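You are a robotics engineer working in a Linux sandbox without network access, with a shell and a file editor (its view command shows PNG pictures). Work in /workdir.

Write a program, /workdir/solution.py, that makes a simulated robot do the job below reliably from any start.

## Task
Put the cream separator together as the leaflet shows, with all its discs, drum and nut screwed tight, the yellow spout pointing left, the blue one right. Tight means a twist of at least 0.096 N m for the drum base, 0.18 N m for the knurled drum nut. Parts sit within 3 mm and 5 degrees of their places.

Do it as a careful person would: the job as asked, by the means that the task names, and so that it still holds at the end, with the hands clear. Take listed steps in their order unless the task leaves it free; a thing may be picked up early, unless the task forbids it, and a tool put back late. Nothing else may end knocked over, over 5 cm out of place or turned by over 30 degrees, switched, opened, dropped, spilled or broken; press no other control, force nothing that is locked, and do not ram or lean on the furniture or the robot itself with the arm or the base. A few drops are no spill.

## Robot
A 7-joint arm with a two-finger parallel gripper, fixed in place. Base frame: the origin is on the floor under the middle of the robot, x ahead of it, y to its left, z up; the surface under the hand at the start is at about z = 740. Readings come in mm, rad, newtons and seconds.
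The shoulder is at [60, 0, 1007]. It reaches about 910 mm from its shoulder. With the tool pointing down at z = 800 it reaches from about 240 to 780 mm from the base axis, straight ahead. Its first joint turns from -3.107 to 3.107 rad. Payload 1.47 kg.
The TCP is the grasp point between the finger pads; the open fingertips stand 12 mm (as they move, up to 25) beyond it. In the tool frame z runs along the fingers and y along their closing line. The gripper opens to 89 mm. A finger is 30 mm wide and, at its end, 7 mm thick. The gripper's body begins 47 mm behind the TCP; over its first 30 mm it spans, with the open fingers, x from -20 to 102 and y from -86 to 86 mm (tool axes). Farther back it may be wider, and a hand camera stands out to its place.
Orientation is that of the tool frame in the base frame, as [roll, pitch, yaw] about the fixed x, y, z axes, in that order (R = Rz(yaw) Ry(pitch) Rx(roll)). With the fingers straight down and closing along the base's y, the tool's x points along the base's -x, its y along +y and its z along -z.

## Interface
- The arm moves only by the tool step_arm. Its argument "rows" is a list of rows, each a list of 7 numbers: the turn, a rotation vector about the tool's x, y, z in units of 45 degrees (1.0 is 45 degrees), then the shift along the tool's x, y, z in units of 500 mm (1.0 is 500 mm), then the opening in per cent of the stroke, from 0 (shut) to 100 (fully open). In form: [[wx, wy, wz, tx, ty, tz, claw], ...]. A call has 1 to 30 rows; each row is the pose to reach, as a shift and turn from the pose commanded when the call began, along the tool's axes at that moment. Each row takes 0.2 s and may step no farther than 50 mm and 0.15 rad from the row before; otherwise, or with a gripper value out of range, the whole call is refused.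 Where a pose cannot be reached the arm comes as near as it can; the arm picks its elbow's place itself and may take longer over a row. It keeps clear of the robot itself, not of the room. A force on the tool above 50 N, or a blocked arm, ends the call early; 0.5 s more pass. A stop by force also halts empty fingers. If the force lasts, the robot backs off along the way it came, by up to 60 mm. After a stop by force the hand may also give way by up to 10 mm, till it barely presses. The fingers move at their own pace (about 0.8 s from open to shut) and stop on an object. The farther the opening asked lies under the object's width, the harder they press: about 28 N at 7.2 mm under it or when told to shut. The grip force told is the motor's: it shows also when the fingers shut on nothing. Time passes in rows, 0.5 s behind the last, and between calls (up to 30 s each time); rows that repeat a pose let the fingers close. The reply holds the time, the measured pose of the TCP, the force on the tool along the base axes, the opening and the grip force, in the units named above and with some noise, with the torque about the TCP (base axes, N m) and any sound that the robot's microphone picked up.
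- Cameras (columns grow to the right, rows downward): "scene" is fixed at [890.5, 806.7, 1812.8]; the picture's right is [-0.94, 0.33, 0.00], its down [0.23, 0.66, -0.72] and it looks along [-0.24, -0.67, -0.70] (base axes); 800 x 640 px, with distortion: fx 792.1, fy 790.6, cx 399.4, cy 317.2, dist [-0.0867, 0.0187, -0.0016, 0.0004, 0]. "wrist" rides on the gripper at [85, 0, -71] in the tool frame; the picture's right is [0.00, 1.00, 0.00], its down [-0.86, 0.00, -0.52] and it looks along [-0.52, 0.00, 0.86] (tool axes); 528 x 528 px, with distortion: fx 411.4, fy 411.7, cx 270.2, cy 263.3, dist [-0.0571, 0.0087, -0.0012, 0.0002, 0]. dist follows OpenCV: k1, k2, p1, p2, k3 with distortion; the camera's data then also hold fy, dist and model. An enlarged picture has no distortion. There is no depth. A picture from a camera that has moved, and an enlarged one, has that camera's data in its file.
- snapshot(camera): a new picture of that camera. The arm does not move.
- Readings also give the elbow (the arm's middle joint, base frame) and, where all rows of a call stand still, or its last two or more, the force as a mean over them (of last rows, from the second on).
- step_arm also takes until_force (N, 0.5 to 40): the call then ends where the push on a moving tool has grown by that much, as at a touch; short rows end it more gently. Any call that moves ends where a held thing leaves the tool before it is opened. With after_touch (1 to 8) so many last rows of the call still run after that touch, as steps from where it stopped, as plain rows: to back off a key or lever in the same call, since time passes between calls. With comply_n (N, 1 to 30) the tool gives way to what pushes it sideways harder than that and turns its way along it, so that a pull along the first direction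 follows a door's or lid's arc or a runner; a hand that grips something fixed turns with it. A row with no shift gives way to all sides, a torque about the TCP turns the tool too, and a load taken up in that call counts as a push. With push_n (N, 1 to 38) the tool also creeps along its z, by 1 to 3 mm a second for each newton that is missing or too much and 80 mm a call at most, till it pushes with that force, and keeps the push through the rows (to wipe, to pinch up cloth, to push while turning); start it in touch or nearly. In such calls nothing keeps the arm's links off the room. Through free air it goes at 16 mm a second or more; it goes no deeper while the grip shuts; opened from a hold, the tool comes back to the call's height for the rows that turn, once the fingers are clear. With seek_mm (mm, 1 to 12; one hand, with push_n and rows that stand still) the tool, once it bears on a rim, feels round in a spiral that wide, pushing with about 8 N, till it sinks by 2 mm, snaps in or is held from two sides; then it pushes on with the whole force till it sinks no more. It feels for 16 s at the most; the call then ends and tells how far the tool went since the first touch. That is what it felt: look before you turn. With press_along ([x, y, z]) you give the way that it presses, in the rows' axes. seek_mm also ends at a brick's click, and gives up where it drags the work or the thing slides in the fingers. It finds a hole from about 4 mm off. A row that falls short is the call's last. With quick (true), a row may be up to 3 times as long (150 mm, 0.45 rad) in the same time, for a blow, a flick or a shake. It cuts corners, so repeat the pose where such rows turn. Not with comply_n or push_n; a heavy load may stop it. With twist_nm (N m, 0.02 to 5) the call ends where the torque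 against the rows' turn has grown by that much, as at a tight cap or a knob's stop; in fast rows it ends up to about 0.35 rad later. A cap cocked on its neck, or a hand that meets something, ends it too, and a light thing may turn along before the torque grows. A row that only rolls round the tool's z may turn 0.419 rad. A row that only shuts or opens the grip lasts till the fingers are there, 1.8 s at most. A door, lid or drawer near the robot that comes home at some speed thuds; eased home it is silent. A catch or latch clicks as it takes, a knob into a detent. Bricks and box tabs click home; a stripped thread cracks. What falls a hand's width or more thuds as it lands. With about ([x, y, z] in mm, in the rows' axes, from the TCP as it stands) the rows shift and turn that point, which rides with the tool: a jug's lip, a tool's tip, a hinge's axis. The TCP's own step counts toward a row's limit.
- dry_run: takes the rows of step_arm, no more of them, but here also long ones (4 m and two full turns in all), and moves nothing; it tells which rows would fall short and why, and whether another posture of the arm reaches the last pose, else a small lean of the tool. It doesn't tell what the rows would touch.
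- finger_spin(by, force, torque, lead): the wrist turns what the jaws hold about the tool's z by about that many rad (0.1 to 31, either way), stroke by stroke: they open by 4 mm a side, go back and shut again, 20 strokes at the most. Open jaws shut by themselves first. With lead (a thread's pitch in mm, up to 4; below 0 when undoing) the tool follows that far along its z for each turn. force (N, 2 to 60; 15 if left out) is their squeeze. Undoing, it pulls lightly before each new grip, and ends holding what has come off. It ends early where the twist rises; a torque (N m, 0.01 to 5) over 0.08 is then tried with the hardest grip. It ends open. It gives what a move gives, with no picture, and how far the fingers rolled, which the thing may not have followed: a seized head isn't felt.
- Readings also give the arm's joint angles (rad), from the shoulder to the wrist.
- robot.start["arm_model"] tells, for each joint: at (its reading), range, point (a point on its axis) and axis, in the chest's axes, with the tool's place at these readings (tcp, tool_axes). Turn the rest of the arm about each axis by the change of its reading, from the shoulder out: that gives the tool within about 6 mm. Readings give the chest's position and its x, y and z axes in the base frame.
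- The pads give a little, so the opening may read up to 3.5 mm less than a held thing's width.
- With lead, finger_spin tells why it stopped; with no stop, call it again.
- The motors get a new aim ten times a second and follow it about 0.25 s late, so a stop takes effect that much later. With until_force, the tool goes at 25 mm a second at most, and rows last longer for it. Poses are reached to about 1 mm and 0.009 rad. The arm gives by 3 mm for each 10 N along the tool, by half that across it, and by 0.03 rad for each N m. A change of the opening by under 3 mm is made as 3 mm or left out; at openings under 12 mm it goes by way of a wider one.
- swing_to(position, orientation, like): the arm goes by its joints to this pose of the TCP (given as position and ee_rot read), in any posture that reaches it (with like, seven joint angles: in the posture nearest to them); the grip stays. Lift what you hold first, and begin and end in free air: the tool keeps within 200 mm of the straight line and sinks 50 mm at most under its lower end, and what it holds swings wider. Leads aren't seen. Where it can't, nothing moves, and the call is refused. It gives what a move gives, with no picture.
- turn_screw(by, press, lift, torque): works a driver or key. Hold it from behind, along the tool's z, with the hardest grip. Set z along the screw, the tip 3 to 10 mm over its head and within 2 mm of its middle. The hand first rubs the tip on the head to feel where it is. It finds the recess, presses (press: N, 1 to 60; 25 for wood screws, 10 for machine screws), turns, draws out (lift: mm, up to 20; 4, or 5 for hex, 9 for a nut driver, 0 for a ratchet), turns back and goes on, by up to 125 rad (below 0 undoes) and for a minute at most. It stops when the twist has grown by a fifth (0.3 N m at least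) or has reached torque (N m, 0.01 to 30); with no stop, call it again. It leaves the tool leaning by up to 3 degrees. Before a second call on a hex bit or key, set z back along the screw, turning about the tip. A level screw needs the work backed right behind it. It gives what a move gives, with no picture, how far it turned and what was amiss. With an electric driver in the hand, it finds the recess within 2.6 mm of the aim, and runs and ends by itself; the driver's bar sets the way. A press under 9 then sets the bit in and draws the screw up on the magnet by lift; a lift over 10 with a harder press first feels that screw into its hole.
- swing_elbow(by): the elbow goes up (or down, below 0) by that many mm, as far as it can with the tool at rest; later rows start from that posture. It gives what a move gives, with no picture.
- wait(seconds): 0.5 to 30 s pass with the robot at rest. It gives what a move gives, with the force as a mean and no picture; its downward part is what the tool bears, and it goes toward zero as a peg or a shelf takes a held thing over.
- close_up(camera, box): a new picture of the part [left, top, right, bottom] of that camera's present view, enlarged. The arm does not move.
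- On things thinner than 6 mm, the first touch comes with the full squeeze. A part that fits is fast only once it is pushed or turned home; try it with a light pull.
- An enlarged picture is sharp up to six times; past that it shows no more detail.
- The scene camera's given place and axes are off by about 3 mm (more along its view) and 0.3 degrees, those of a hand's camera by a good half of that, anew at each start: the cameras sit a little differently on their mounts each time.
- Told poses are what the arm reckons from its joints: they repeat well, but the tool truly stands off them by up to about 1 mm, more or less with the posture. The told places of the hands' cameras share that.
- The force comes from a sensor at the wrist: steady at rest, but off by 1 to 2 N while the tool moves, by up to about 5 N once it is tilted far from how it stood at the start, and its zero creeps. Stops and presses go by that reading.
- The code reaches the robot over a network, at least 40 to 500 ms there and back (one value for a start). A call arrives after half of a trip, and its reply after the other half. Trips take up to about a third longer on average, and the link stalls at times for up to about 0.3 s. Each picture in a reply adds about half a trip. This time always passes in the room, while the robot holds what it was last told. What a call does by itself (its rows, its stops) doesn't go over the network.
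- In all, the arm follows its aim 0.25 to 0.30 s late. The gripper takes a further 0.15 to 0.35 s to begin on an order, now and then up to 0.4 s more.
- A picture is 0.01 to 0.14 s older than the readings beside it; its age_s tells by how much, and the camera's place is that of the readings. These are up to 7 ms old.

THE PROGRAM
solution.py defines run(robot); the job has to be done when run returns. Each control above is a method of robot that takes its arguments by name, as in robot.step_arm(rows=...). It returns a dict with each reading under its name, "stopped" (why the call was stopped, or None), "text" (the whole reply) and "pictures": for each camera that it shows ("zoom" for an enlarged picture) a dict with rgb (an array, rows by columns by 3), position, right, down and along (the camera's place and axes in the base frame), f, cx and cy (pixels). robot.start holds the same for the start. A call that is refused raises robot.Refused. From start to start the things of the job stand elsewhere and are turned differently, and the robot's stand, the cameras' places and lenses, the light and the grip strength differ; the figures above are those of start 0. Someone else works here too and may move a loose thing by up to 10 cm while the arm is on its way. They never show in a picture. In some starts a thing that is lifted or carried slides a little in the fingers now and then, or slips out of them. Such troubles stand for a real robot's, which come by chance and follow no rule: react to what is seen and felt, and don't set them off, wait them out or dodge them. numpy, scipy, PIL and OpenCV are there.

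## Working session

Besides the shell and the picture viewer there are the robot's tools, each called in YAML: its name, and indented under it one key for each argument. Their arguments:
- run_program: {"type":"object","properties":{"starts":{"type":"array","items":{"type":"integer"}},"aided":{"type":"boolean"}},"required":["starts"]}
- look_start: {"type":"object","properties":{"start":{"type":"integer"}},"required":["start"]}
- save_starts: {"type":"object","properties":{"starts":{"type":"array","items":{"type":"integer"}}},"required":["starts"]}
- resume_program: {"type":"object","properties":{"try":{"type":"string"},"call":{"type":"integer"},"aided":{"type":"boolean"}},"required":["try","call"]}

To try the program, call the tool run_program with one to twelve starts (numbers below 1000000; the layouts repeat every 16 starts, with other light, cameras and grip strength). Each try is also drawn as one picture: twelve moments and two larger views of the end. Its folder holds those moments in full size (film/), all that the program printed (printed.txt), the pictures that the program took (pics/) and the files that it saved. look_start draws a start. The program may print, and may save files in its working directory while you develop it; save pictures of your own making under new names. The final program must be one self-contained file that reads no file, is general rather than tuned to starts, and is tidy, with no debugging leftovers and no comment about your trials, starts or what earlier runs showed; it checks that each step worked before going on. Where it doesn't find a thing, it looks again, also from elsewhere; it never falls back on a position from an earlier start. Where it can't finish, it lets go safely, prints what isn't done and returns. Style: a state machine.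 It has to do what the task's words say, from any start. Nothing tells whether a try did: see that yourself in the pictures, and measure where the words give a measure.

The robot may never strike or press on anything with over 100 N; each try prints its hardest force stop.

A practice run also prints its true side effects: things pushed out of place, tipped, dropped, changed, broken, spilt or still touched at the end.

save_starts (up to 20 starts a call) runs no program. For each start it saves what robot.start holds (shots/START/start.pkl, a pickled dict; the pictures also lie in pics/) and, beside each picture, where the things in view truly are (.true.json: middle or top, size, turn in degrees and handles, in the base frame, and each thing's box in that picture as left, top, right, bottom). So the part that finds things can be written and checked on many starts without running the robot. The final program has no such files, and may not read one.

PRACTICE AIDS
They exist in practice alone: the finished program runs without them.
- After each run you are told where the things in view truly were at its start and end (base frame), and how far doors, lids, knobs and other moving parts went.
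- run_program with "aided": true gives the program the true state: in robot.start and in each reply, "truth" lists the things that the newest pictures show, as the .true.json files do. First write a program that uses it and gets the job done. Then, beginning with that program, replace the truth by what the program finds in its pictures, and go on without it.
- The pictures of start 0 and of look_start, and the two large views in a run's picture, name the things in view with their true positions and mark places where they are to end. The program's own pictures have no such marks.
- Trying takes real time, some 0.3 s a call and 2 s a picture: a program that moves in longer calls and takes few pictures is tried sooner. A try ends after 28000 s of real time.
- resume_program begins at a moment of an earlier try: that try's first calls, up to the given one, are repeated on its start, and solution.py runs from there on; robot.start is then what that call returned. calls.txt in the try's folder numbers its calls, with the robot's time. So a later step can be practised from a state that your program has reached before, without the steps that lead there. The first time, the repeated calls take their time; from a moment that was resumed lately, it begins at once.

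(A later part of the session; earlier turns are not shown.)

```bash
cd /workdir && cat src/a_geom.py
```

```text
"""Puts a cream separator together.

The hand camera finds the parts and measures each one on the table, in the
fingers and on the stack by fitting its outline to the picture.  A state
machine takes the parts in the leaflet's order and checks every step.
Lengths are in mm, angles in rad, and a pose is a 4 x 4 matrix.
"""
import copy
import itertools
import math
from collections import Counter

import cv2
import numpy as np
from scipy.optimize import least_squares
from scipy.spatial.transform import Rotation

UP = np.array([0.0, 0.0, 1.0])
TABLE = 740.0


# ---------------------------------------------------------------- poses

def pose(turn=None, place=(0, 0, 0)):
    matrix = np.eye(4)
    if turn is not None:
        matrix[:3, :3] = turn
    matrix[:3, 3] = place
    return matrix


def inverse(matrix):
    turn = matrix[:3, :3].T
    return pose(turn, -turn @ matrix[:3, 3])


def apply(matrix, points):
    return np.asarray(points, float) @ matrix[:3, :3].T + matrix[:3, 3]


def rot(vector):
    return cv2.Rodrigues(np.array(vector, float))[0]


def rotvec(turn):
    return Rotation.from_matrix(turn).as_rotvec()


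def shifted(matrix, shift):
    return pose(matrix[:3, :3], matrix[:3, 3] + shift)


def raised(matrix, height):
    return shifted(matrix, height * UP)


def turned(matrix, vector, about):
    """The pose after a turn, given in base axes, about a point."""
    turn = rot(vector)
    return pose(turn @ matrix[:3, :3], about + turn @ (matrix[:3, 3] - about))


def between(one, other, share):
    """The pose a share of the way from one pose to another."""
    step = inverse(one) @ other
    return one @ pose(rot(share * rotvec(step[:3, :3])), share * step[:3, 3])


def differ(one, other, distance, angle):
    """Whether two poses are more than a distance or an angle apart."""
    step = inverse(one) @ other
    return norm(step[:3, 3]) > distance or norm(rotvec(step[:3, :3])) > angle


def level(angle):
    return np.array([math.cos(angle), math.sin(angle), 0.0])


def heading(vector):
    return math.atan2(vector[1], vector[0])


def wrap(angle):
    return (angle + math.pi) % (2 * math.pi) - math.pi


def norm(vector):
    return float(np.linalg.norm(vector))


def unit(vectors):
    length = np.linalg.norm(vectors, axis=-1, keepdims=True)
    return vectors / np.maximum(length, 1e-9)


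def lean(matrix):
    """How far a pose's z axis is from upright."""
    return math.acos(np.clip(matrix[2, 2], -1, 1))


def apart(one, other):
    """The level distance between two poses."""
    return norm(one[:2, 3] - other[:2, 3])


def downward(yaw, tilt=0.0):
    """Tool axes: fingers down, camera toward yaw, fingers tilted that way."""
    return rot(yaw * UP) @ np.diag([1.0, -1.0, -1.0]) @ rot([0, tilt, 0])


# ---------------------------------------------------------------- the gripper

STROKE = 89.0
FINGER_HALF_WIDTH = 15.0


def finger_reach(gap):
    """How far the fingertips stand beyond the TCP at an opening."""
    return math.sqrt(55.0 ** 2 - (gap / 2 - 9) ** 2) - 29.1


def finger_boxes(gap):
    """The fingers and their links as boxes (low, high) in the tool frame."""
    tip, half = finger_reach(gap), gap / 2
    right = [((-15, half, tip - 42), (15, half + 7, tip)),
             ((-9, half, tip - 46), (9, half + 13, tip - 7)),
             ((-15, half * 0.5, -47), (15, half + 21, tip - 38)),
             ((-8, half, -66), (8, half * 0.75 + 52, tip - 50 - gap * 0.1))]
    left = [((a[0], -b[1], a[2]), (b[0], -a[1], b[2])) for a, b in right]
    return np.array(right + left, float)


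HAND_BOXES = np.array([((-26, -50, -100), (26, 50, -47)),
                       ((-37, -50, -165), (37, 50, -100)),
                       ((-55, -18, -124), (-30, 18, -82)),
                       ((74, -13, -101), (107, 13, -66)),
                       ((30, -6, -132), (80, 6, -90)),
                       ((-40, -53, -230), (40, 53, -165))], float)


def box_points(boxes, spacing):
    """Points on the faces of boxes."""
    points = []
    for low, high in boxes:
        ticks = [np.linspace(a, b, int((b - a) / spacing) + 2) for a, b in zip(low, high)]
        block = np.array(list(itertools.product(*ticks)))
        points.append(block[((block == low) | (block == high)).any(1)])
    return np.vstack(points)


HAND_POINTS = box_points(HAND_BOXES, 15.0)


# ---------------------------------------------------------------- the parts

def ray_spans(origins, rays, low, high):
    """Where rays enter and leave a box, as fractions of their length."""
    rays = np.where(np.abs(rays) < 1e-9, 1e-9, rays)
    one, other = (low - origins) / rays, (high - origins) / rays
    return np.minimum(one, other).max(-1), np.maximum(one, other).min(-1)


class Solid:
    """A turned shape.  Its section runs anticlockwise through (r, z) points;
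    a third number marks a corner that shows as a sharp circle."""

    CELL = 0.5

    def __init__(self, section, colour, place=None):
        self.section = np.array([point[:2] for point in section], float)
        self.circles = [point[:2] for point in section if len(point) > 2]
        self.colour = colour
        self.place = pose() if place is None else place
        self.radius, self.top = self.section.max(0)
        size = (int(self.top / self.CELL) + 8, int(self.radius / self.CELL) + 8)
        filled = np.zeros(size, np.uint8)
        corners = (self.section / self.CELL + [0, 3]) * 8
        cv2.fillPoly(filled, [corners.round().astype(np.int32)], 1, shift=3)
        self.core = cv2.erode(filled, np.ones((3, 3), np.uint8)) > 0

    def sides(self):
        """The faces as (one end, other end, outward normal) in (r, z)."""
        for one, other in zip(self.section, np.roll(self.section, -1, 0)):
            if one[0] > 0 or other[0] > 0:
                along = unit(other - one)
                yield one, other, np.array([along[1], -along[0]])

    def outline(self, eye, spacing):
        """Points and tangents of the lines that show from a viewpoint."""
        points, tangents = [], []
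        for radius, height in self.circles:
            count = int(np.clip(2 * math.pi * radius / spacing, 16, 90))
            angle = np.arange(count) * 2 * math.pi / count
            cos, sin = np.cos(angle), np.sin(angle)
            points.append(np.c_[radius * cos, radius * sin, 0 * cos + height])
            tangents.append(np.c_[-sin, cos, 0 * cos])
        distance = max(norm(eye[:2]), 1e-6)
        for one, other, normal in self.sides():
            length = norm(other - one)
            if normal[0] < 0.2 or length < 6:
                continue
            cosine = (normal @ one - normal[1] * eye[2]) / (normal[0] * distance)
            if abs(cosine) > 0.98:
                continue
            share = np.linspace(0.1, 0.9, int(length / spacing) + 2)[:, None]
            for sign in (1, -1):
                out = level(heading(eye) + sign * math.acos(cosine))
                start, end = (out * r + UP * z for r, z in (one, other))
                points.append(start + share * (end - start))
                tangents.append(0 * share + unit(end - start))
        return np.vstack(points), np.vstack(tangents)

    def surface(self, spacing):
        """Points all over the surface, with their outward normals."""
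        points, normals = [], []
        for one, other, normal in self.sides():
            rings = int(norm(other - one) / spacing + 0.8)
            for ring in range(rings):
                radius, height = one + (other - one) * (ring + 0.5) / rings
                count = max(6, int(2 * math.pi * radius / spacing))
                angle = np.arange(count) * 2 * math.pi / count
                out = np.c_[np.cos(angle), np.sin(angle), 0 * angle]
                points.append(out * radius + UP * height)
                normals.append(out * normal[0] + UP * normal[1])
        return np.vstack(points), np.vstack(normals)

    def hides(self, points, eye):
        """Which points, in this shape's frame, it hides from a viewpoint."""
        rays = eye - points
        high = np.array([self.radius, self.radius, self.top])
        enter, leave = ray_spans(points, rays, high * [-1, -1, 0], high)
        enter = np.maximum(enter, 1.2 / np.linalg.norm(rays, axis=1))
        hidden = enter < np.minimum(leave, 1)
        share = np.linspace(enter[hidden], leave[hidden], 56).T[..., None]
        walk = points[hidden, None] + share * rays[hidden, None]
        column = np.hypot(walk[..., 0], walk[..., 1]) / self.CELL + 0.5
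        row = walk[..., 2] / self.CELL + 3.5
        column = np.minimum(column.astype(int), self.core.shape[1] - 1)
        row = np.clip(row.astype(int), 0, self.core.shape[0] - 1)
        hidden[hidden] = self.core[row, column].any(1)
        return hidden


class Shape:
    """A part: solids and straight edges, with z up from its underside.

    marks: level rings (inner r, outer r, z, colour) that give it away from above.
    foot: the points of a plate or holder that stands on the table with it.
    stand: the height of its underside over the table, and by how much that and
    its tilt may differ.
    rolls: the two circles (r, z) that bear it when it lies on its side.
    """

    def __init__(self, name, solids, marks, lines=(), foot=None, stand=(0, 0.5, 0.003),
                 rolls=None):
        self.name, self.solids, self.marks = name, solids, marks
        self.lines, self.stand, self.rolls = lines, stand, rolls
        self.radius, self.top = solids[0].radius, solids[0].top
        self.pipe = solids[1] if len(solids) > 1 else None
        self.keyed = bool(self.pipe or lines)
        self.wide = self.radius > 60
        self.body = Shape(name, solids[:1], marks) if self.keyed else self
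        self.hull, self.cloud = (
            np.vstack([apply(solid.place, solid.surface(spacing)[0]) for solid in solids])
            for spacing in (max(5.0, self.radius / 5), 2.0))
        if foot is not None:
            self.cloud = np.vstack([self.cloud, foot])

    def lying(self, middle, yaw):
        """Its pose on its side, about a point of the table, the top toward yaw."""
        (low_r, low_z), (high_r, high_z) = self.rolls
        droop = math.atan2(low_r - high_r, high_z - low_z)
        height = low_r * math.cos(droop) + low_z * math.sin(droop)
        return pose(rot(yaw * UP) @ rot([0, math.pi / 2 + droop, 0]),
                    middle + height * UP - 0.3 * self.top * level(yaw))

    def tumbled(self, middle):
        """Its poses at all likely tilts and heights over a point of the table."""
        tilts = np.arange(0, 0.7, 0.16)
        if self.rolls:
            tilts = np.r_[tilts, lean(self.lying(middle, 0)) + np.array([-0.35, 0, 0.35])]
        for tilt in tilts:
            for yaw in np.linspace(0, 2 * math.pi, 1 + int(30 * math.sin(tilt)), endpoint=False):
                turn = rot(tilt * level(yaw))
                lowest = (self.hull @ turn[2]).min()
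                for height in np.arange(0, 110, 12 if self.wide else 20):
                    yield pose(turn, middle + (height - lowest) * UP)


def slab(half, height):
    return box_points([((-half, -half, height - 1), (half, half, height))], 2.0)


def spout(name, colour, top, collar, collar_top, collar_foot):
    pan = Solid([(collar_foot - 3.6, 2), (58, 0), (62, 0), (62, 6), (66.2, 6),
                 (66.2, top, 1), (62.6, top - 0.8, 1), (62.6, 12), (collar_foot, 8),
                 (collar, collar_top, 1), (collar - 3.5, collar_top, 1)], colour)
    pipe = Solid([(0, 0), (9, 0), (9, 79, 1), (0, 79)], colour,
                 pose(rot([0, 1.712, 0]), (66, 0, 22.4)))
    return Shape(name, [pan, pipe], [(42, 66, top - 8, colour), (70, 76, top, "table")])


def disc(name, colour, top, rolls=None):
    section = [(27.9, 0), (30.8, 0, 1), (14.45, 23.4), (14.45, top, 1), (11.25, top, 1),
               (11.25, 23.4)]
    if top == 23.4:
        del section[5], section[2]
    shade = "bright" if colour == "steel" else colour
    return Shape(name, [Solid(section, colour)],
                 [(0, 9, top, "dark"), (12, 15, top, shade), (16, 28, 11, colour)],
                 rolls=rolls)


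PLATE_EDGES = [apply(pose(rot(k * math.pi / 2 * UP)), [(84, -75, 8), (84, 75, 8)])
               for k in range(4)]

HOUSING = Shape(
    "housing",
    [Solid([(0, 8), (72.6, 8), (66.7, 80), (66.7, 111.4, 1), (62.4, 111.4, 1), (62.4, 79),
            (11, 79), (11, 90), (5, 90), (5, 101.3), (3.9, 102.4, 1), (0, 102.4)], "steel")],
    [(62, 67, 111.4, "bright"), (20, 55, 85, "steel"), (78, 96, 8, "red")],
    lines=PLATE_EDGES, foot=slab(84, 12.5))
BASE = Shape(
    "drum base",
    [Solid([(0, 0), (37.9, 0, 1), (37.9, 7.7, 1), (32.4, 7.7), (32.4, 13.3, 1), (30.7, 14.5, 1),
            (8, 14.5), (7.9, 87.6, 1), (7.8, 98.6), (6.3, 100.4, 1), (0, 100.4)], "steel")],
    [(10, 30, 14.7, "bright"), (0, 6, 100, "bright"), (42, 48, 0, "table")],
    rolls=((38, 8), (7.8, 98.6)))
RING = Shape(
    "rubber ring",
    [Solid([(32.7, 0, 1), (37.6, 0, 1), (37.6, 4, 1), (32.6, 4, 1)], "red")],
    [(33.5, 37.5, 9, "red"), (42, 47, 9, "table")],
    stand=(6, 6, 0.15))
CONE = Shape(
    "disc cone",
    [Solid([(8.3, 0), (30.7, 0, 1), (14.4, 23.4), (11.1, 23.4), (11.1, 64), (9.9, 65.3, 1),
            (8.3, 65.3)], "dark")],
    [(0, 29, 4, "dark"), (0, 9, 60, "dark"), (35, 41, 0, "table")],
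    rolls=((30.8, 0), (11.1, 64)))
DISC = disc("steel disc", "steel", 23.4)
BRASS = disc("brass disc", "gold", 35.1, rolls=((30.8, 0), (14.45, 35.1)))
COVER = Shape(
    "drum cover",
    [Solid([(34.5, 0), (37.3, 0, 1), (37.3, 38.6, 1), (20.4, 62.2), (20.4, 76, 1),
            (8.3, 76, 1), (8.3, 73), (17, 73), (17, 61), (34.5, 37)], "steel")],
    [(0, 6, 76, "dark"), (10, 19, 76, "bright"), (22, 36, 50, "steel")],
    rolls=((37.3, 0), (37.3, 38.6)))
NUT = Shape(
    "drum nut",
    [Solid([(8.1, 0), (16.5, 0, 1), (16.5, 12.6, 1), (8.1, 12.6, 1)], "gold")],
    [(0, 6, 12.7, "dark"), (9, 15, 12.7, "gold"), (21, 27, 0, "table")],
    rolls=((16.5, 0), (16.5, 12.6)))
BLUE = spout("blue spout", "blue", 48.1, 43.9, 36.1, 43.9)
YELLOW = spout("yellow spout", "gold", 40.1, 27.3, 30.2, 35)
CHAMBER = Shape(
    "float chamber",
    [Solid([(58, 0), (62, 0), (62, 6), (66.4, 6), (66.4, 8.9, 1), (58.3, 8.9), (58.3, 17.2, 1),
            (37.3, 17.2), (37.3, 53.1, 1), (33.7, 52.3, 1), (33.7, 17.7), (3.5, 17.7),
            (3.5, 14), (58, 14)], "steel")],
    [(39, 65, 15, "bright"), (0, 37, 40, "steel"), (71, 78, 0, "table")])
FLOAT = Shape(
    "float",
    [Solid([(0, 0), (24.8, 0), (27.7, 2.9, 1), (27.7, 8.9, 1), (24.8, 12), (6.6, 12), (6.6, 27),
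            (5.4, 27.7, 1), (0, 27.7)], "red")],
    [(0, 26, 12, "red"), (32, 38, 0, "table")])
BOWL = Shape(
    "bowl",
    [Solid([(10.9, 0), (32.5, 0), (33, 6), (40, 6), (92.5, 45), (100.6, 101.4, 1),
            (96.2, 100.9, 1), (88.7, 47.5, 1), (37.9, 10, 1), (14, 10), (14, 28.1, 1),
            (10.9, 28.1, 1)], "steel")],
    [(96, 101, 101.4, "bright"), (30, 85, 50, "steel"), (106, 114, 101.4, "table")])
TAP = Shape(
    "milk tap",
    [Solid([(0, 0), (8.6, 0, 1), (9.1, 22.8, 1), (5, 25), (5, 101), (10.9, 103, 1),
            (10.9, 119, 1), (8, 122, 1), (0, 122)], "dark")],
    [(0, 9, 122, "dark"), (0, 4, 70, "dark"), (13, 23, 24.5, "wood")],
    foot=slab(30, 22.5), stand=(2.1, 1, 0.003), rolls=((8.6, 0), (10.9, 103)))
```

```bash
cd /workdir && cat src/d_job.py | head -520
```

```text
# ---------------------------------------------------------------- the leaflet

SLANT = math.pi / 4
DISC_PITCH = 4.15


class Grip:
    """How the fingers take a part.

    height: of the lowest fingertip over the part's underside.
    width, opening: the gap when holding, and on the way in and out.
    radius, roll: where a wall is pinched off the axis, and how far it leans out.
    tilts: how far the hand may lean.
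    stem: where along its axis the part is taken when it lies on its side.
    plate: where along its axis it has a plate by which to move it if the stem is hemmed in.
    """

    def __init__(self, height, width, opening, radius=0.0, roll=0.0,
                 tilts=(0, 0.25, 0.5, SLANT), stem=None, plate=None):
        self.height, self.width, self.opening = height, width, opening
        self.radius, self.roll, self.tilts = radius, roll, tilts
        self.stem, self.plate = stem, plate
        self.inside = opening < width
        self.reach = finger_reach(width)

    def standing_holds(self, shape):
        """Tool poses in the frame of a standing part, each with its cost."""
        for yaw, tilt, side in itertools.product(np.radians(np.arange(0, 360, 15)), self.tilts,
                                                 (1, -1) if self.radius else (1,)):
            out = side * downward(yaw)[:, 1]
            if shape.keyed and out[0] > 0.8:
                continue
            turn = rot(np.cross(UP, out) * self.roll) @ downward(yaw, tilt)
            along = FINGER_HALF_WIDTH * tilt / SLANT
            height = self.height + (FINGER_HALF_WIDTH - along) * math.sin(tilt)
            pipe_unseen = shape.keyed and (out[0] < -0.1 or math.cos(yaw) < 0.5)
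            yield (2.5 * tilt + 0.6 * pipe_unseen,
                   pose(turn, self.radius * out + height * UP - turn @ [-along, 0, self.reach]))

    def stem_holds(self, place):
        """Tool poses in the frame of a lying part, leaning toward its top and to a side."""
        middle, yaw = apply(place, self.stem * UP), heading(place[:3, 2])
        for tilt, roll in itertools.product((SLANT, 0.6, 0.4, 0.2, 0),
                                            (0, 0.14, -0.14, 0.28, -0.28)):
            aside = rot(roll * place[:3, 2])
            low = (FINGER_HALF_WIDTH * math.sin(tilt)
                   + (self.opening / 2 + 7) * abs(math.tan(roll)))
            tip = middle + max(-12, TABLE + 3 + low - middle[2]) * aside[:, 2]
            for turn in (aside @ downward(yaw + math.pi, tilt), aside @ downward(yaw, -tilt)):
                yield (6 * (SLANT - tilt) + 2 * abs(roll),
                       inverse(place) @ pose(turn, tip - self.reach * turn[:, 2]))

    def plate_holds(self, place):
        """Tool poses in the frame of a lying part that pinch the upper edge of its plate."""
        for roll, radius, side in itertools.product(np.linspace(-0.8, 0.8, 9), (17, 23), (1, -1)):
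            out = level(heading(place[2, :2]) + roll)
            turn = np.c_[np.cross(side * UP, -out), side * UP, -out]
            yield (6 + radius / 20 + abs(roll),
                   pose(turn, (radius + self.reach) * out + self.plate * UP))

    def holds(self, shape, place):
        if lean(place) < 1:
            return self.standing_holds(shape)
        return [*self.stem_holds(place), *(self.plate_holds(place) if self.plate else ())]


class Step:
    """A part's turn in the leaflet.  Heights are those of its underside over the table.

    seat: its height when in place.
    entered: the height under which it has found its way in.
    push: the force with which it is set on.
    yaw: where its pipe points, from straight behind the housing.
    torque: the twist that screws it tight.
    press: for a part that slides the last of its way alone, how the open fingers press it.
    play: how far off the axis it may sit, if that has to be checked from above.
    """

    def __init__(self, shape, grip, seat, entered, push=7.0, yaw=None, torque=None,
                 press=None, play=None):
        self.shape, self.grip, self.seat, self.entered = shape, grip, seat, entered
        self.push, self.yaw, self.torque, self.press, self.play = push, yaw, torque, press, play


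STEPS = [
    Step(BASE, Grip(72, 16.2, 36, stem=58, plate=7.2), 90, 99, push=5, torque=0.14),
    Step(RING, Grip(-1.5, 4.5, 14, radius=35.2, tilts=(SLANT,)), 98, 111, push=3,
         press=Grip(4, 68, 68, tilts=(SLANT,)), play=1.4),
    Step(CONE, Grip(38, 22.2, 42, stem=45), 104.7, 187, push=10),
    *(Step(DISC, Grip(20.2, 13, 0, tilts=(SLANT,)), 109 + DISC_PITCH * count, 174, push=2.5,
           press=Grip(21, 36, 36, tilts=(0,))) for count in range(7)),
    Step(BRASS, Grip(25, 28.9, 48, stem=29), 138, 144),
    Step(COVER, Grip(63.5, 40.6, 60, stem=69), 102, 115),
    Step(NUT, Grip(2.5, 32.6, 50, stem=6.3), 178.2, 193, push=5, torque=0.26),
    Step(BLUE, Grip(35, 5, 14, radius=64), 105.3, 108.5, push=4, yaw=-math.pi / 2),
    Step(YELLOW, Grip(24, 5, 16, radius=64), 146.8, 150, push=4, yaw=math.pi / 2),
    Step(CHAMBER, Grip(38, 74.8, STROKE), 181.3, 184.5, push=4),
    Step(FLOAT, Grip(14, 13.2, 24), 198.7, 203, push=3, play=2.0),
    Step(BOWL, Grip(70, 6, 24, radius=93.8, roll=0.15), 228.2, 231.5, push=4),
    Step(TAP, Grip(103.1, 22, 42, stem=106.5), 233.9, 252, push=8),
]

# Camera height, radius and azimuths for looking over the whole table.
LOOKOUT = 620.0
SURVEYS = [(440, np.radians([-75, -45, -15, 15, 45, 75])),
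           (330, np.radians([-90, -60, -30, 0, 30, 60, 90])),
           (520, np.radians([-82, -60, -37, -15, 7, 30, 52, 75]))]

# Swivel, tilt and sideways offset of the views that calibrate the camera.
CALIBRATION = [(2.2, 0.2, -40), (1.3, SLANT, 40), (0.7, 0.3, 0), (0.0, -0.1, 0),
               (-0.7, 0.3, 0), (-1.3, SLANT, -40), (-2.2, 0.2, 40)]

# Shifts by which a part that rests on a rim is tried again.
FEELS = [np.zeros(3)] + [radius * level(radius + 1.26 * 2 * count)
                         for radius in (1.2, 2.4) for count in range(5)]

MAX_SETBACKS = 14


def cheapest(options, count, limit=math.inf):
    """The best few of some (cost, thing) options that cost less than a limit."""
    options = sorted(options, key=lambda option: option[0])
    return [thing for cost, thing in options[:count] if cost < limit]


# ---------------------------------------------------------------- the job

class Job:
    """The state machine.  Each state is a method that returns the next one."""

    def __init__(self, robot):
        self.arm = Arm(robot)
        self.steps = list(STEPS)
        self.stack, self.loose = [], []
        self.overview = []
        self.backdrop = None
        self.place = self.origin = self.hold = None
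        self.held = False
        self.failed_grips, self.setbacks, self.presses, self.attempts = [], 0, 0, 0

    def run(self):
        state = self.survey
        while state:
            try:
                state = state()
            except (Setback, self.arm.robot.Refused) as reason:
                print(f"{self.step.shape.name}: {reason}")
                self.setbacks += 1
                state = None if state == self.give_up else self.recover
            if self.setbacks > MAX_SETBACKS:
                state, self.setbacks = self.give_up, 0

    # ------------------------------------------------------------ what is known

    @property
    def step(self):
        return self.steps[0] if self.steps else STEPS[-1]

    @property
    def housing(self):
        return self.stack[0][1]

    @property
    def others(self):
        return self.stack + self.loose

    @property
    def stack_top(self):
        return max((place[2, 3] + shape.top for shape, place in self.stack), default=TABLE)

    @property
    def viewing_distance(self):
        return max(190, 2.4 * self.step.shape.radius + 60) + self.step.shape.top / 2

    def seat(self, yaw=0.0):
        """Where the present part belongs; yaw turns a part that may point any way."""
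        step = self.step
        return self.housing @ pose(rot((step.yaw or yaw) * UP), step.seat * UP)

    def room(self, *things):
        return Room(self.arm.linkage, [*self.others, *things], self.backdrop)

    def carried(self, hold=None):
        """Points on the hand, and on the present part if the hand has it."""
        if hold is None:
            return tool_points(self.arm.opening)
        return np.vstack([tool_points(self.step.grip.width),
                          apply(inverse(hold), self.step.shape.hull)])

    def bare(self, points):
        """The share of some spots of the table that were seen uncovered."""
        points = points * [1, 1, 0] + TABLE * UP
        seen = [(view, view.project(points)) for view in self.overview]
        return np.any([(view.sample(view.colours["table"], pixels[None])[0] > 0.4)
                       & view.inside(pixels) for view, pixels in seen], 0).mean()

    def take_stock(self, views):
        """Forgets the loose parts that some views miss, and finds those not yet known."""
        for thing in list(self.loose):
            rest = [other for other in self.others if other is not thing]
            near = [view for view in views if view.outline(*thing, rest)[3] > 0.7]
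            if near and refine(near, *thing, looseness(*thing), rest).support < 0.4:
                self.loose = [other for other in self.loose if other is not thing]
        shapes = [step.shape for step in self.steps]
        for finder, sought in ((standing_fits, shapes),
                               (lying_fits, [shape for shape in shapes if shape.rolls])):
            missing = Counter(sought) - Counter(shape for shape, _ in self.loose)
            self.loose += detect(views, missing, self.housing[2, 3], self.others, finder)
        depths = [apply(inverse(self.housing) @ place, shape.hull)[:, 0].max()
                  for shape, place in self.others]
        if self.backdrop is not None:
            depths.append((inverse(self.housing) @ self.backdrop)[0, 3])
        self.backdrop = self.housing @ pose(None, [max(200, *depths), 0, 0])

    # ------------------------------------------------------------ getting about

    def travel(self, goal, *things):
        """Goes to a pose by the first clear way that the arm can follow."""
        carried = self.carried(self.hold if self.held else None)
        for legs in self.room(*things).routes(self.arm.aim, goal, carried, not self.held):
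            if self.arm.reaches(legs):
                return self.arm.follow(legs, 36.0 if self.held else 42.0)
        raise Setback("there is no clear way")

    def viewpoint(self, turn, point, distance):
        """A tool pose from which a point shows clear of the fingers."""
        sight = self.arm.mount[:3, 3] + distance * np.array([-0.36, 0, 0.933])
        return pose(turn, point - turn @ sight)

    def lookout(self, radius, way, height=LOOKOUT):
        """A tool pose with the camera high over the table, looking down."""
        turn, height = downward(way, 0.68), max(TABLE + height, self.stack_top + 190)
        return pose(turn, around(radius, way, height) - turn @ self.arm.mount[:3, 3])

    def look_round(self, radius, ways, height=LOOKOUT):
        self.arm.opening = STROKE
        views = []
        for way in ways[::-1] if azimuth(self.arm.tool[:3, 3]) > 0 else ways:
            try:
                self.travel(self.lookout(radius, way, height))
            except Setback:
                self.unwind(way)
            views.append(self.arm.look())
        return views

    def unwind(self, way):
        """Brings the arm to a plain posture, high over the table near an azimuth."""
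        arm = self.arm
        if self.stack:
            try:
                self.travel(self.lookout(460, azimuth(arm.tool[:3, 3])))
            except Setback:
                arm.rise(TABLE + 450 - arm.tool[2, 3], 42.0)
        if not any(arm.swing(self.lookout(460, way + aside))
                   for aside in (0, 0.3, -0.3, 0.7, -0.7, 1.2, -1.2)):
            raise Setback("the arm cannot swing round")

    def straighten(self):
        if self.arm.wound_up:
            self.unwind(azimuth(self.housing[:3, 3]))

    def back_off(self):
        """Opens the fingers and draws them straight up."""
        self.held = False
        self.arm.grip(self.step.grip.opening)
        self.arm.rise(45)

    # ------------------------------------------------------------ planning

    def hover(self, tool):
        """A pose from which to view the part before a grasp, as far off as the arm reaches."""
        middle = apply(self.place, self.step.shape.top / 2 * UP)
        near, far = self.over(tool), self.viewpoint(tool[:3, :3], middle, self.viewing_distance)
        poses = (between(near, far, share) for share in np.arange(1, 0, -0.1))
        return next((hover for hover in poses if headroom(hover) > 15), near)

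    def over(self, tool):
        """The tool straight above a grasp, its fingertips just over the part."""
        top = apply(self.place, self.step.shape.hull)[:, 2].max()
        return raised(tool, top + 12 - apply(tool, self.carried())[:, 2].min())

    def seatable(self, hold):
        """Whether the part can go onto the stack as it is held."""
        return lean(hold) > math.pi - (0.15 if self.step.torque else 1.05)

    def seats(self, room, hold):
        """The part's poses on the stack that suit the arm, the best first."""
        yaws = [0.0] if self.step.yaw else np.radians(np.arange(0, 360, 15))
        swivel = bearing(self.place @ hold)[3]
        return cheapest(((room.strain(seat @ hold, HAND_POINTS)
                          + 0.2 * abs(bearing(seat @ hold)[3] - swivel), seat)
                         for seat in map(self.seat, yaws)), 10)

    def free_spots(self, room):
        """Spots of the table with room for the present part, the nearest first."""
        way, patch = azimuth(self.housing[:3, 3]), grid(self.step.shape.radius + 12, 8)
        spots = [around(radius, way + off, self.housing[2, 3])
                 for radius in range(320, 680, 35) for off in np.arange(-1.2, 1.21, 0.08)]
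        spots = [spot for spot in spots
                 if room.lift(spot + patch, 9) <= 0 and self.bare(spot + patch) > 0.95]
        spots.sort(key=lambda spot: norm(spot - self.place[:3, 3]))
        return spots[:36:min(3, 1 + len(spots) // 14)]

    def stands(self, room, hold):
        """Poses in which the part stands: where it stood before, or on free spots of the
        table, first those that are upright."""
        if self.held and lean(self.origin) < 0.1 and apart(self.origin, self.housing) > 100:
            yield self.origin
        spots, radius = self.free_spots(room), self.step.shape.radius
        tipping = unit(np.cross(hold[:3, 2], -UP))
        carried = tool_points(self.step.grip.opening)
        for askew in (0.0, 0.25, 0.5):
            places = [pose(rot(yaw * UP) @ rot(askew * tipping),
                           spot + radius * math.sin(askew) * UP)
                      for spot in spots for yaw in np.radians(np.arange(0, 360, 30))]
            yield from cheapest(((room.strain(place @ hold, carried)
                                  + apart(place, self.place) / 300, place)
                                 for place in places), 8, 6.0)

    def beds(self, room, hold):
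        """Poses in which a part that is held by its plate lies with its stem free."""
        shape, grip, options = self.step.shape, self.step.grip, []
        carried = np.vstack([tool_points(grip.opening), self.carried(hold)])
        for spot, yaw in itertools.product(self.free_spots(room), np.radians(range(0, 360, 20))):
            place = shape.lying(spot, yaw)
            onward = min(room.strain(place @ other, tool_points(grip.opening))
                         for _, other in itertools.islice(grip.stem_holds(place), 2))
            for roll in (-0.6, -0.3, 0, 0.3, 0.6) if onward < math.inf else ():
                rolled = place @ pose(rot((math.pi + roll - heading(hold[:3, 3])) * UP))
                options.append((room.strain(rolled @ hold, carried) + 2 * onward
                                + apart(place, self.place) / 300, rolled))
        return cheapest(options, 12)

    def rests(self, room, hold):
        """Poses in which to leave the part on the table."""
        return self.beds(room, hold) if abs(hold[2, 1]) > 0.9 else self.stands(room, hold)

    def destination(self, room, start, hold, places):
        """The first of some places to which the part can be carried, or None."""
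        for place in places(room, hold):
            if any(room.routes(start, raised(place @ hold, 30), self.carried(hold), False)):
                return place
        return None

    def grasp_cost(self, room, hold, carried):
        step, tool = self.step, self.place @ hold
        cost = room.strain(tool, carried) + 6 * abs(tool[2, 1])
        if cost == math.inf:
            return cost
        points = apply(tool, carried)
        low = points[points[:, 2] < TABLE + 11]
        if len(low):
            cost += 5 * (1 - self.bare(low)) + (low[:, 2].min() < TABLE)
        if not self.seatable(hold):
            cost += 10
        elif step.yaw:
            cost += room.strain(self.seat() @ hold, HAND_POINTS)
        return cost + 3 * sum(norm(rotvec(turn.T @ tool[:3, :3])) < 0.5
                              for turn in self.failed_grips)

    def plan(self):
        """The best hold on the present part with which the arm can go all the way."""
        shape, grip = self.step.shape, self.step.grip
        room, full = self.room(), self.room((shape, self.place))
        carried = self.carried()
        options = [(cost + self.grasp_cost(room, hold, carried), hold)
                   for cost, hold in grip.holds(shape, self.place)]
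        for hold in cheapest(options, 40):
            tool = self.place @ hold
            hover, over = self.hover(tool), self.over(tool)
            ways = itertools.product(full.routes(self.arm.aim, hover, carried),
                                     itertools.islice(full.routes(hover, over, carried), 1))
            if not any(self.arm.reaches([*to, *down, [over, tool]]) for to, down in ways):
                continue
            places = self.seats if self.seatable(hold) else self.rests
            if self.destination(room, raised(tool, 30), hold, places) is not None:
                return hold
        raise Setback("the hand finds no room to take it")

    # ------------------------------------------------------------ measuring

    def sight(self, reach):
        """Measures the present part where it rests, or sees that it is still there if
        the fingers hide much of it."""
        shape, view = self.step.shape, self.arm.look()
        loose = looseness(shape, self.place)
        fit = refine([view], shape, self.place, loose, self.others)
        if fit.shown < 0.6:
            if fit.shown > 0.15 and fit.support < 0.3:
                raise Setback("it is no longer where it was seen")
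            return
        moved = locate(view, shape, self.place, grid(reach, 1.0), loose, self.others)
        if moved.support > fit.support - 0.1:
            fit = moved
        if fit.support < 0.72 and lean(self.place) < 1:
            fit = prop_up(view, fit, self.others)
        if fit.support < 0.4 or view.colour_match(shape, fit.place, self.others) < 0.3:
            raise Setback("it is no longer where it was seen")
        self.place = fit.place

    def sight_held(self, view):
        """Measures the part in the fingers; tells whether it can go onto the stack so."""
        shape, grip = self.step.shape, self.step.grip
        expected = view.tool @ inverse(self.hold)
        if abs(self.arm.gap - grip.width) > 3.5:
            self.held, self.place = False, expected
            raise Setback("it is not in the fingers")
        aimed = aim_pipe(view, shape, expected, ()) if shape.pipe else None
        if aimed is not None and not differ(aimed, expected, math.inf, 0.25):
            expected = aimed
        yaw = 0.03 if shape.keyed else 0.0
        fit = refine([view], shape, expected, spread(1.0, 0.7, 0.015, yaw))
        if grip.inside and fit.support < 0.35:
            self.held, self.place = False, expected
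            raise Setback("it does not show on the fingers")
        if not grip.inside and fit.support < 0.7:
            pad, axis = apply(view.tool, [0, 0, grip.reach - 8]), view.tool[:3, 1]
            most = 0.3 if self.seatable(self.hold) else 1.9
            swung = [turned(expected, swing * axis, pad) for swing in np.arange(-most, most, 0.05)]
            slid = spun(view, shape, swung, grid(5, 1.0, np.arange(-10, 3, 1.5)), ())
            slid = refine([view], shape, slid, spread(3, 3, 0.1, 3 * yaw))
            if slid.support > max(0.55, fit.support + 0.08):
                fit = slid
        measured = grip.inside or fit.support > 0.45
        if measured:
            self.hold = inverse(fit.place) @ view.tool
        return self.seatable(self.hold) and (measured or self.setbacks > 5)

    def stack_shift(self, view, place):
        """How far from its known place the stack shows in a view, past the present part."""
        index = max(k for k, (shape, _) in enumerate(self.stack) if shape.wide)
        shape, known = self.stack[index]
        loose, others = spread(0.8, 0.4, 0), [(self.step.shape, place), *self.stack[index + 1:]]
        near = refine([view], shape.body, known, loose, others)
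        wide = locate(view, shape.body, known, grid(3, 0.5), loose, others)
        fit = wide if wide.shown > 0.35 or wide.support > near.support + 0.15 else near
        return (fit.place[:3, 3] - known[:3, 3]) * fit.good

    def check_poses(self):
        """Tool poses that show the present part on the stack from several sides."""
        shape, seat = self.step.shape, self.seat()
        way, room = azimuth(seat[:3, 3]), self.room((shape, seat))
        middle = apply(seat, max(shape.top / 2, self.stack_top - 55 - seat[2, 3]) * UP)
        best_tilt, options = 0.35 if self.step.play else -0.35, []
        for swivel, tilt in itertools.product(np.arange(-2.1, 2.2, 0.7), (-0.35, 0, 0.35, 0.7)):
            tool = self.viewpoint(downward(way + swivel, tilt), middle, self.viewing_distance)
            end_on = abs(level(way + swivel) @ seat[:3, 0]) if shape.pipe else 0
            options.append((room.strain(tool, tool_points(STROKE)) + 4 * abs(tilt - best_tilt)
                            + 2 * end_on
                            + 0.4 * abs(swivel - bearing(self.arm.tool)[3]), tool))
        poses = []
        for tool in cheapest(options, 20, 7.5):
            if all(differ(tool, other, math.inf, 1.0) for other in poses):
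                poses.append(tool)
        return poses[:3]

    def count_discs(self, view, seat):
        """How many more discs than known lie on the stack, by the height of the top one."""
        under = [thing for thing in self.stack if thing[0] is not DISC]
        fit = locate(view, DISC, seat, grid(0, 1, np.arange(-9, 28, 0.5)),
                     spread(0.3, 0.4, 0.004), under)
        count = round((fit.place[2, 3] - seat[2, 3]) / DISC_PITCH) + 1
        away = (sum(step.shape is DISC for step in self.steps)
                - sum(shape is DISC for shape, _ in self.loose))
        return count if fit.support > 0.6 and 0 < count <= away else 0

    def sight_seated(self, view):
        """What a view shows on the stack: how many of the coming steps are done, and
        else the pose of the present part if it sits amiss."""
        step, shape = self.step, self.step.shape
        shift = self.stack_shift(view, self.seat())
        seat = shifted(self.seat(), shift)
        if shape is DISC:
            return self.count_discs(view, seat), None
        start = aim_pipe(view, shape, seat, self.stack) if shape.pipe else seat
        if start is None:
            return 0, None
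        seated = locate(view, shape, start, grid(1.5, 0.5),
                        spread(0.6, 0.4, 0.006, 0.05 * shape.keyed), self.stack)
        heights = [1.0] if step.play else np.arange(3, self.stack_top - seat[2, 3] + 4, 1.0)
        amiss = locate(view, shape, start, grid(7, 1.0, heights),
                       spread(3, 3, 0.15, 0.1 * shape.keyed), self.stack)
        best = seated
        if amiss.support > seated.support + 0.12 and differ(amiss.place, seated.place, 2.5, 0.07):
            best = amiss
        if best.support < 0.6 or view.colour_match(*best.thing, self.stack) < 0.45:
            return 0, None
        if (best is seated and not differ(seated.place, seat, math.inf, 0.05)
                and apart(seated.place, self.seat() if shape.wide else seat) < (step.play or 2.4)):
            return 1, None
        return 0, shifted(best.place, -shift)

    # ------------------------------------------------------------ the states

    def survey(self):
        """Looks over the table and finds the housing."""
        self.unwind(azimuth(self.arm.tool[:3, 3]))
        for radius, ways in SURVEYS:
            self.overview = self.look_round(radius, ways)
            for _, place in detect(self.overview, {HOUSING: 1}, TABLE, []):
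                way = azimuth(place[:3, 3])
                yaw = way + wrap(4 * (heading(place[:3, 0]) - way)) / 4
                self.stack = [(HOUSING, pose(rot(yaw * UP), place[:3, 3]))]
                return self.calibrate
        print("The housing is not to be found.")
        return self.give_up

    def calibrate(self):
        """Measures the housing and the camera's error on its mount."""
        arm, way = self.arm, azimuth(self.housing[:3, 3])
        arm.correction = pose()
        self.straighten()
        rim, fits = apply(self.housing, HOUSING.top * UP), []
        for swivel, tilt, aside in CALIBRATION:
            turn = downward(way + swivel, tilt)
            tool = self.viewpoint(turn, rim + aside * turn[:, 1] - 35 * turn[:, 0], 240)
            if self.room().strain(tool, self.carried()) < 4:
                self.travel(tool)
```

```bash
cd /workdir && sed -n '520,810p' src/d_job.py
```

```text
                self.travel(tool)
                fits.append(locate(arm.look(), HOUSING, self.housing,
                                   grid(9, 1.0, np.arange(-9, 10, 1.5)), spread(3, 2, 0.004, 0.05)))
        fits = [fit for fit in fits if fit.good]
        if len(fits) < 4:
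            self.stack = []
            raise Setback("the housing is not where it was seen")
        arm.opening = 0.0
        touch = pose(downward(way), rim - 64.5 * level(way) + finger_reach(0) * UP)
        self.travel(raised(touch, 12))
        arm.settle(raised(touch, 5))
        if not arm.lower(touch[2, 3] - 6, 3.0, stride=1.0):
            raise Setback("the fingers missed the housing's rim")
        height = arm.tool[2, 3] - finger_reach(0)
        arm.rise(40)
        arm.correction, housing = calibrate(fits, height)
        self.stack = [(HOUSING, housing)]
        for view in self.overview:
            view.camera = view.told @ arm.correction
        self.take_stock(self.overview)
        return self.count_parts

    def count_parts(self):
        """Looks from elsewhere while parts are unaccounted for, so as to run into none."""
        for radius, ways in SURVEYS[1:]:
            if len(self.loose) < len(self.steps):
                self.overview = self.look_round(radius, ways)
                self.take_stock(self.overview)
        return self.choose

    def choose(self):
        """Picks the next part of the leaflet."""
        self.place = None
        if not self.steps:
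            return self.finish
        options = [thing for thing in self.loose if thing[0] is self.step.shape]
        if not options:
            return self.search
        self.straighten()
        options.sort(key=lambda option: apart(option[1], self.housing))
        thing = options[self.setbacks % len(options)]
        self.loose = [other for other in self.loose if other is not thing]
        self.place = thing[1]
        return self.approach

    def search(self):
        """Looks for the present part where it was lost and all over the table.  Things
        that it may have fallen on are searched early and late in turn."""
        def missing():
            return all(shape is not self.step.shape for shape, _ in self.loose)

        self.straighten()
        near = []
        if self.place is not None:
            radius, way = bearing(self.place)[:2]
            near = self.look_round(np.clip(radius - 80, 320, 600), [way - 0.1, way + 0.1], 470)
            self.take_stock(near)
        for count, (radius, ways) in enumerate(SURVEYS):
            if missing() and near and count == self.setbacks % 2:
                self.loose += find_fallen(near, self.step.shape, self.housing[2, 3], self.others)
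            if missing():
                self.overview = self.look_round(radius, ways)
                self.take_stock(self.overview)
        if missing():
            self.place = self.seat()
            raise Setback("it is not on the table")
        return self.choose

    def approach(self):
        """Plans a hold and looks at the part from above it."""
        self.arm.opening = self.step.grip.opening
        self.hold, planned = self.plan(), self.place
        self.travel(self.hover(planned @ self.hold), (self.step.shape, planned))
        self.sight(14)
        if differ(self.place, planned, 7, 0.1):
            self.hold = self.plan()
        return self.take

    def take(self):
        """Sets the fingers about the part, grips it and lifts it a little."""
        arm, grip = self.arm, self.step.grip
        self.travel(self.over(self.place @ self.hold), (self.step.shape, self.place))
        self.sight(4)
        tool = self.place @ self.hold
        arm.settle(self.over(tool))
        arm.lower(tool[2, 3], 3.5, stride=4.0)
        if arm.tool[2, 3] > tool[2, 3] + 3.5:
            self.failed_grips.append(tool[:3, :3])
            raise Setback("the fingers met something on the way down")
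        aimed = self.place
        self.sight(3)
        if apart(self.place, aimed) > (2.5 if lean(aimed) < 1 else 5):
            raise Setback("it has shifted")
        arm.grip(grip.width if grip.inside else 0.0)
        if abs(arm.gap - grip.width) > 3.5:
            self.failed_grips.append(tool[:3, :3])
            raise Setback("the fingers did not get hold of it")
        self.hold, self.held = inverse(aimed) @ arm.tool, True
        self.origin, self.attempts = aimed, 0
        if not grip.inside:
            self.hold[:3, 3] -= self.hold[:3, 1] * (inverse(tool) @ arm.tool)[1, 3]
        arm.rise(30, 10.0)
        return self.weigh_up

    def weigh_up(self):
        """Sees how the part sits in the fingers, and so where it can go.  A hold that has
        failed twice is given up."""
        self.attempts += 1
        ready = self.sight_held(self.arm.look())
        return self.put_on if ready and self.attempts % 3 else self.set_down

    def set_down(self):
        """Stands the part on a free spot, to take it afresh."""
        arm, shape = self.arm, self.step.shape
        place = self.destination(self.room(), arm.aim, self.hold, self.rests)
        if place is None:
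            raise Setback("there is no room to stand it")
        self.travel(raised(place @ self.hold, 35))
        self.sight_held(arm.look())
        lowest = apply(arm.tool @ inverse(self.hold), shape.hull)[:, 2].min()
        if not arm.lower(arm.tool[2, 3] - lowest + TABLE - 10, 3.5, stride=3.0):
            raise Setback("it did not reach the table")
        foot = (arm.tool @ inverse(self.hold))[:3, 3]
        self.back_off()
        self.place = pose(None, [*foot[:2], self.housing[2, 3]])
        self.setbacks += 1
        return self.search

    def put_on(self):
        """Carries the part over the stack, lines it up and lowers it into place."""
        arm, step = self.arm, self.step
        seat = self.destination(self.room(), arm.aim, self.hold, self.seats)
        if seat is None:
            return self.set_down
        above = self.stack_top + 12 - seat[2, 3]
        self.travel(raised(seat @ self.hold, above))
        view = arm.look()
        if not self.sight_held(view):
            return self.set_down
        shift = self.stack_shift(view, view.tool @ inverse(self.hold))
        self.place = shifted(seat, shift * [1, 1, 0])
        tool = self.place @ self.hold
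        entered = tool[2, 3] + step.entered - step.seat
        arm.settle(raised(tool, above))
        if arm.tool[2, 3] > entered + 14 and arm.lower(entered + 9, step.push):
            raise Setback("something is in its way")
        for shift in FEELS:
            arm.settle(shifted(tool, shift + (entered + 8 - tool[2, 3]) * UP))
            arm.lower(max(tool[2, 3] - 3, entered - 12), step.push, stride=2.0)
            if arm.tool[2, 3] < entered:
                break
        else:
            raise Setback("it does not go in")
        if step.torque:
            self.place = raised(self.place, arm.tool[2, 3] - tool[2, 3])
            return self.screw
        if arm.tool[2, 3] > tool[2, 3] + 2 and not step.press:
            arm.lower(tool[2, 3] - 3, step.push + 3, stride=4.0, comply_n=2.0)
        if step.shape.wide:
            # Their play would add up if each were left centred on the one below.
            arm.settle(raised(seat @ self.hold, max(0, arm.tool[2, 3] - tool[2, 3])))
        self.back_off()
        return self.press if step.shape is RING else self.check

    def screw(self):
        """Turns the part down its thread till it is tight."""
        arm, step, grip = self.arm, self.step, self.step.grip
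        self.held = False
        arm.grip(grip.width + 10)
        spot = self.place[:3, 3] + (grip.height + grip.reach) * UP
        if norm(arm.tool[:3, 3] - spot) > 20:
            self.travel(pose(downward(azimuth(spot)), spot))
        for _ in range(6):
            arm.settle(pose(downward(heading(arm.tool[:3, 0])), spot))
            if arm.spin(by=31.0, force=20.0, torque=step.torque, lead=1.5):
                self.back_off()
                return self.check
            if arm.gap < grip.width:
                break
            spot[2] = arm.tool[2, 3]
        raise Setback("it does not screw tight")

    def check(self):
        """Looks whether the part sits in its place, and picks a remedy if it does not."""
        shape, amiss = self.step.shape, None
        self.arm.opening, self.place = STROKE, self.seat()
        self.straighten()
        for tool in self.check_poses():
            self.travel(tool, (shape, self.place))
            done, seen = self.sight_seated(self.arm.look())
            for _ in range(done):
                self.stack.append((shape, self.seat()))
                self.steps.pop(0)
            if done:
                self.failed_grips, self.setbacks, self.presses = [], 0, 0
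                return self.choose
            if seen is not None:
                amiss, confirmed = seen, amiss is not None
                if confirmed:
                    break
        print(f"{shape.name}: it does not sit in its place")
        self.setbacks += 1
        if self.step.press and self.presses < 2:
            return self.press
        if amiss is None or shape is DISC:
            self.presses = 0
            return self.search
        self.place = amiss
        return self.nudge if shape is RING else self.screw if self.step.torque else self.approach

    def press(self):
        """Presses a part that may hang askew from two sides in turn, so that it goes down."""
        arm, step, seat, room = self.arm, self.step, self.seat(), self.room()
        arm.opening, self.presses = step.press.opening, self.presses + 1
        self.straighten()
        above = self.stack_top + 8 - seat[2, 3] - step.press.height
        tools = [seat @ hold for _, hold in step.press.standing_holds(step.shape)]
        tools.sort(key=lambda tool: room.strain(tool, HAND_POINTS))
        for tool in (tools[0], next(tool for tool in tools
                                    if abs(tool[:3, 1] @ tools[0][:3, 1]) < 0.3)):
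            self.travel(raised(tool, above))
            shift = self.stack_shift(arm.look(), seat) * [1, 1, 0]
            arm.settle(shifted(tool, shift + above * UP))
            if not arm.lower(tool[2, 3] + 9, 4.0):
                arm.lower(tool[2, 3] - 3, step.push + 3, stride=1.5)
            proud = arm.tool[2, 3] - tool[2, 3]
            arm.rise(above)
        return self.press if proud > 2.2 and self.presses < 2 else self.check

    def nudge(self):
        """Pushes in the side of the ring that juts out, so that the other drops off the boss."""
        arm, seat, room = self.arm, self.seat(), self.room()
        arm.opening = 0.0
        out = level(heading(self.place[:3, 3] - seat[:3, 3]))
        stroke = apart(self.place, seat) + 8
        start = seat[:3, 3] + (RING.radius + stroke) * out + UP
        options = []
        for yaw, tilt in itertools.product(np.arange(-0.9, 1, 0.3), (SLANT, -SLANT)):
            turn = downward(heading(-tilt * out) + yaw, tilt)
            corner = [-math.copysign(FINGER_HALF_WIDTH, tilt), 0, finger_reach(0)]
            tool = pose(turn, start - turn @ corner)
            options.append((room.strain(raised(tool, 4), tool_points(0)) + 2 * abs(yaw), tool))
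        for tool in cheapest(options, 1):
            self.travel(raised(tool, 20))
            if not arm.lower(tool[2, 3], 3.0):
                arm.step([shifted(tool, -way * out) for way in np.linspace(1, stroke, 10)],
                         until_force=3.0)
                arm.move(tool)
            arm.rise(45)
        return self.check

    def recover(self):
        """Gets clear after a setback, and takes the step up again."""
        arm = self.arm
        if len(self.stack) < 1:
            return self.survey
        if self.backdrop is None:
            return self.calibrate
        if self.held:
            arm.rise(15)
            return self.weigh_up
        self.back_off()
        on_stack = self.place is not None and apart(self.place, self.housing) < 30
        return self.check if on_stack else self.search

    def give_up(self):
        """Lets go safely and tells what is left."""
        print("Not done:", ", ".join(step.shape.name for step in self.steps))
        try:
            if self.held:
                self.set_down()
        except Setback:
            self.arm.lower(self.arm.tool[2, 3] - 145, 3.0)
        self.back_off()

    def finish(self):
        self.arm.opening = STROKE
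        self.travel(self.lookout(400, azimuth(self.housing[:3, 3])))
        print("The separator is put together.")


def run(robot):
    Job(robot).run()
```

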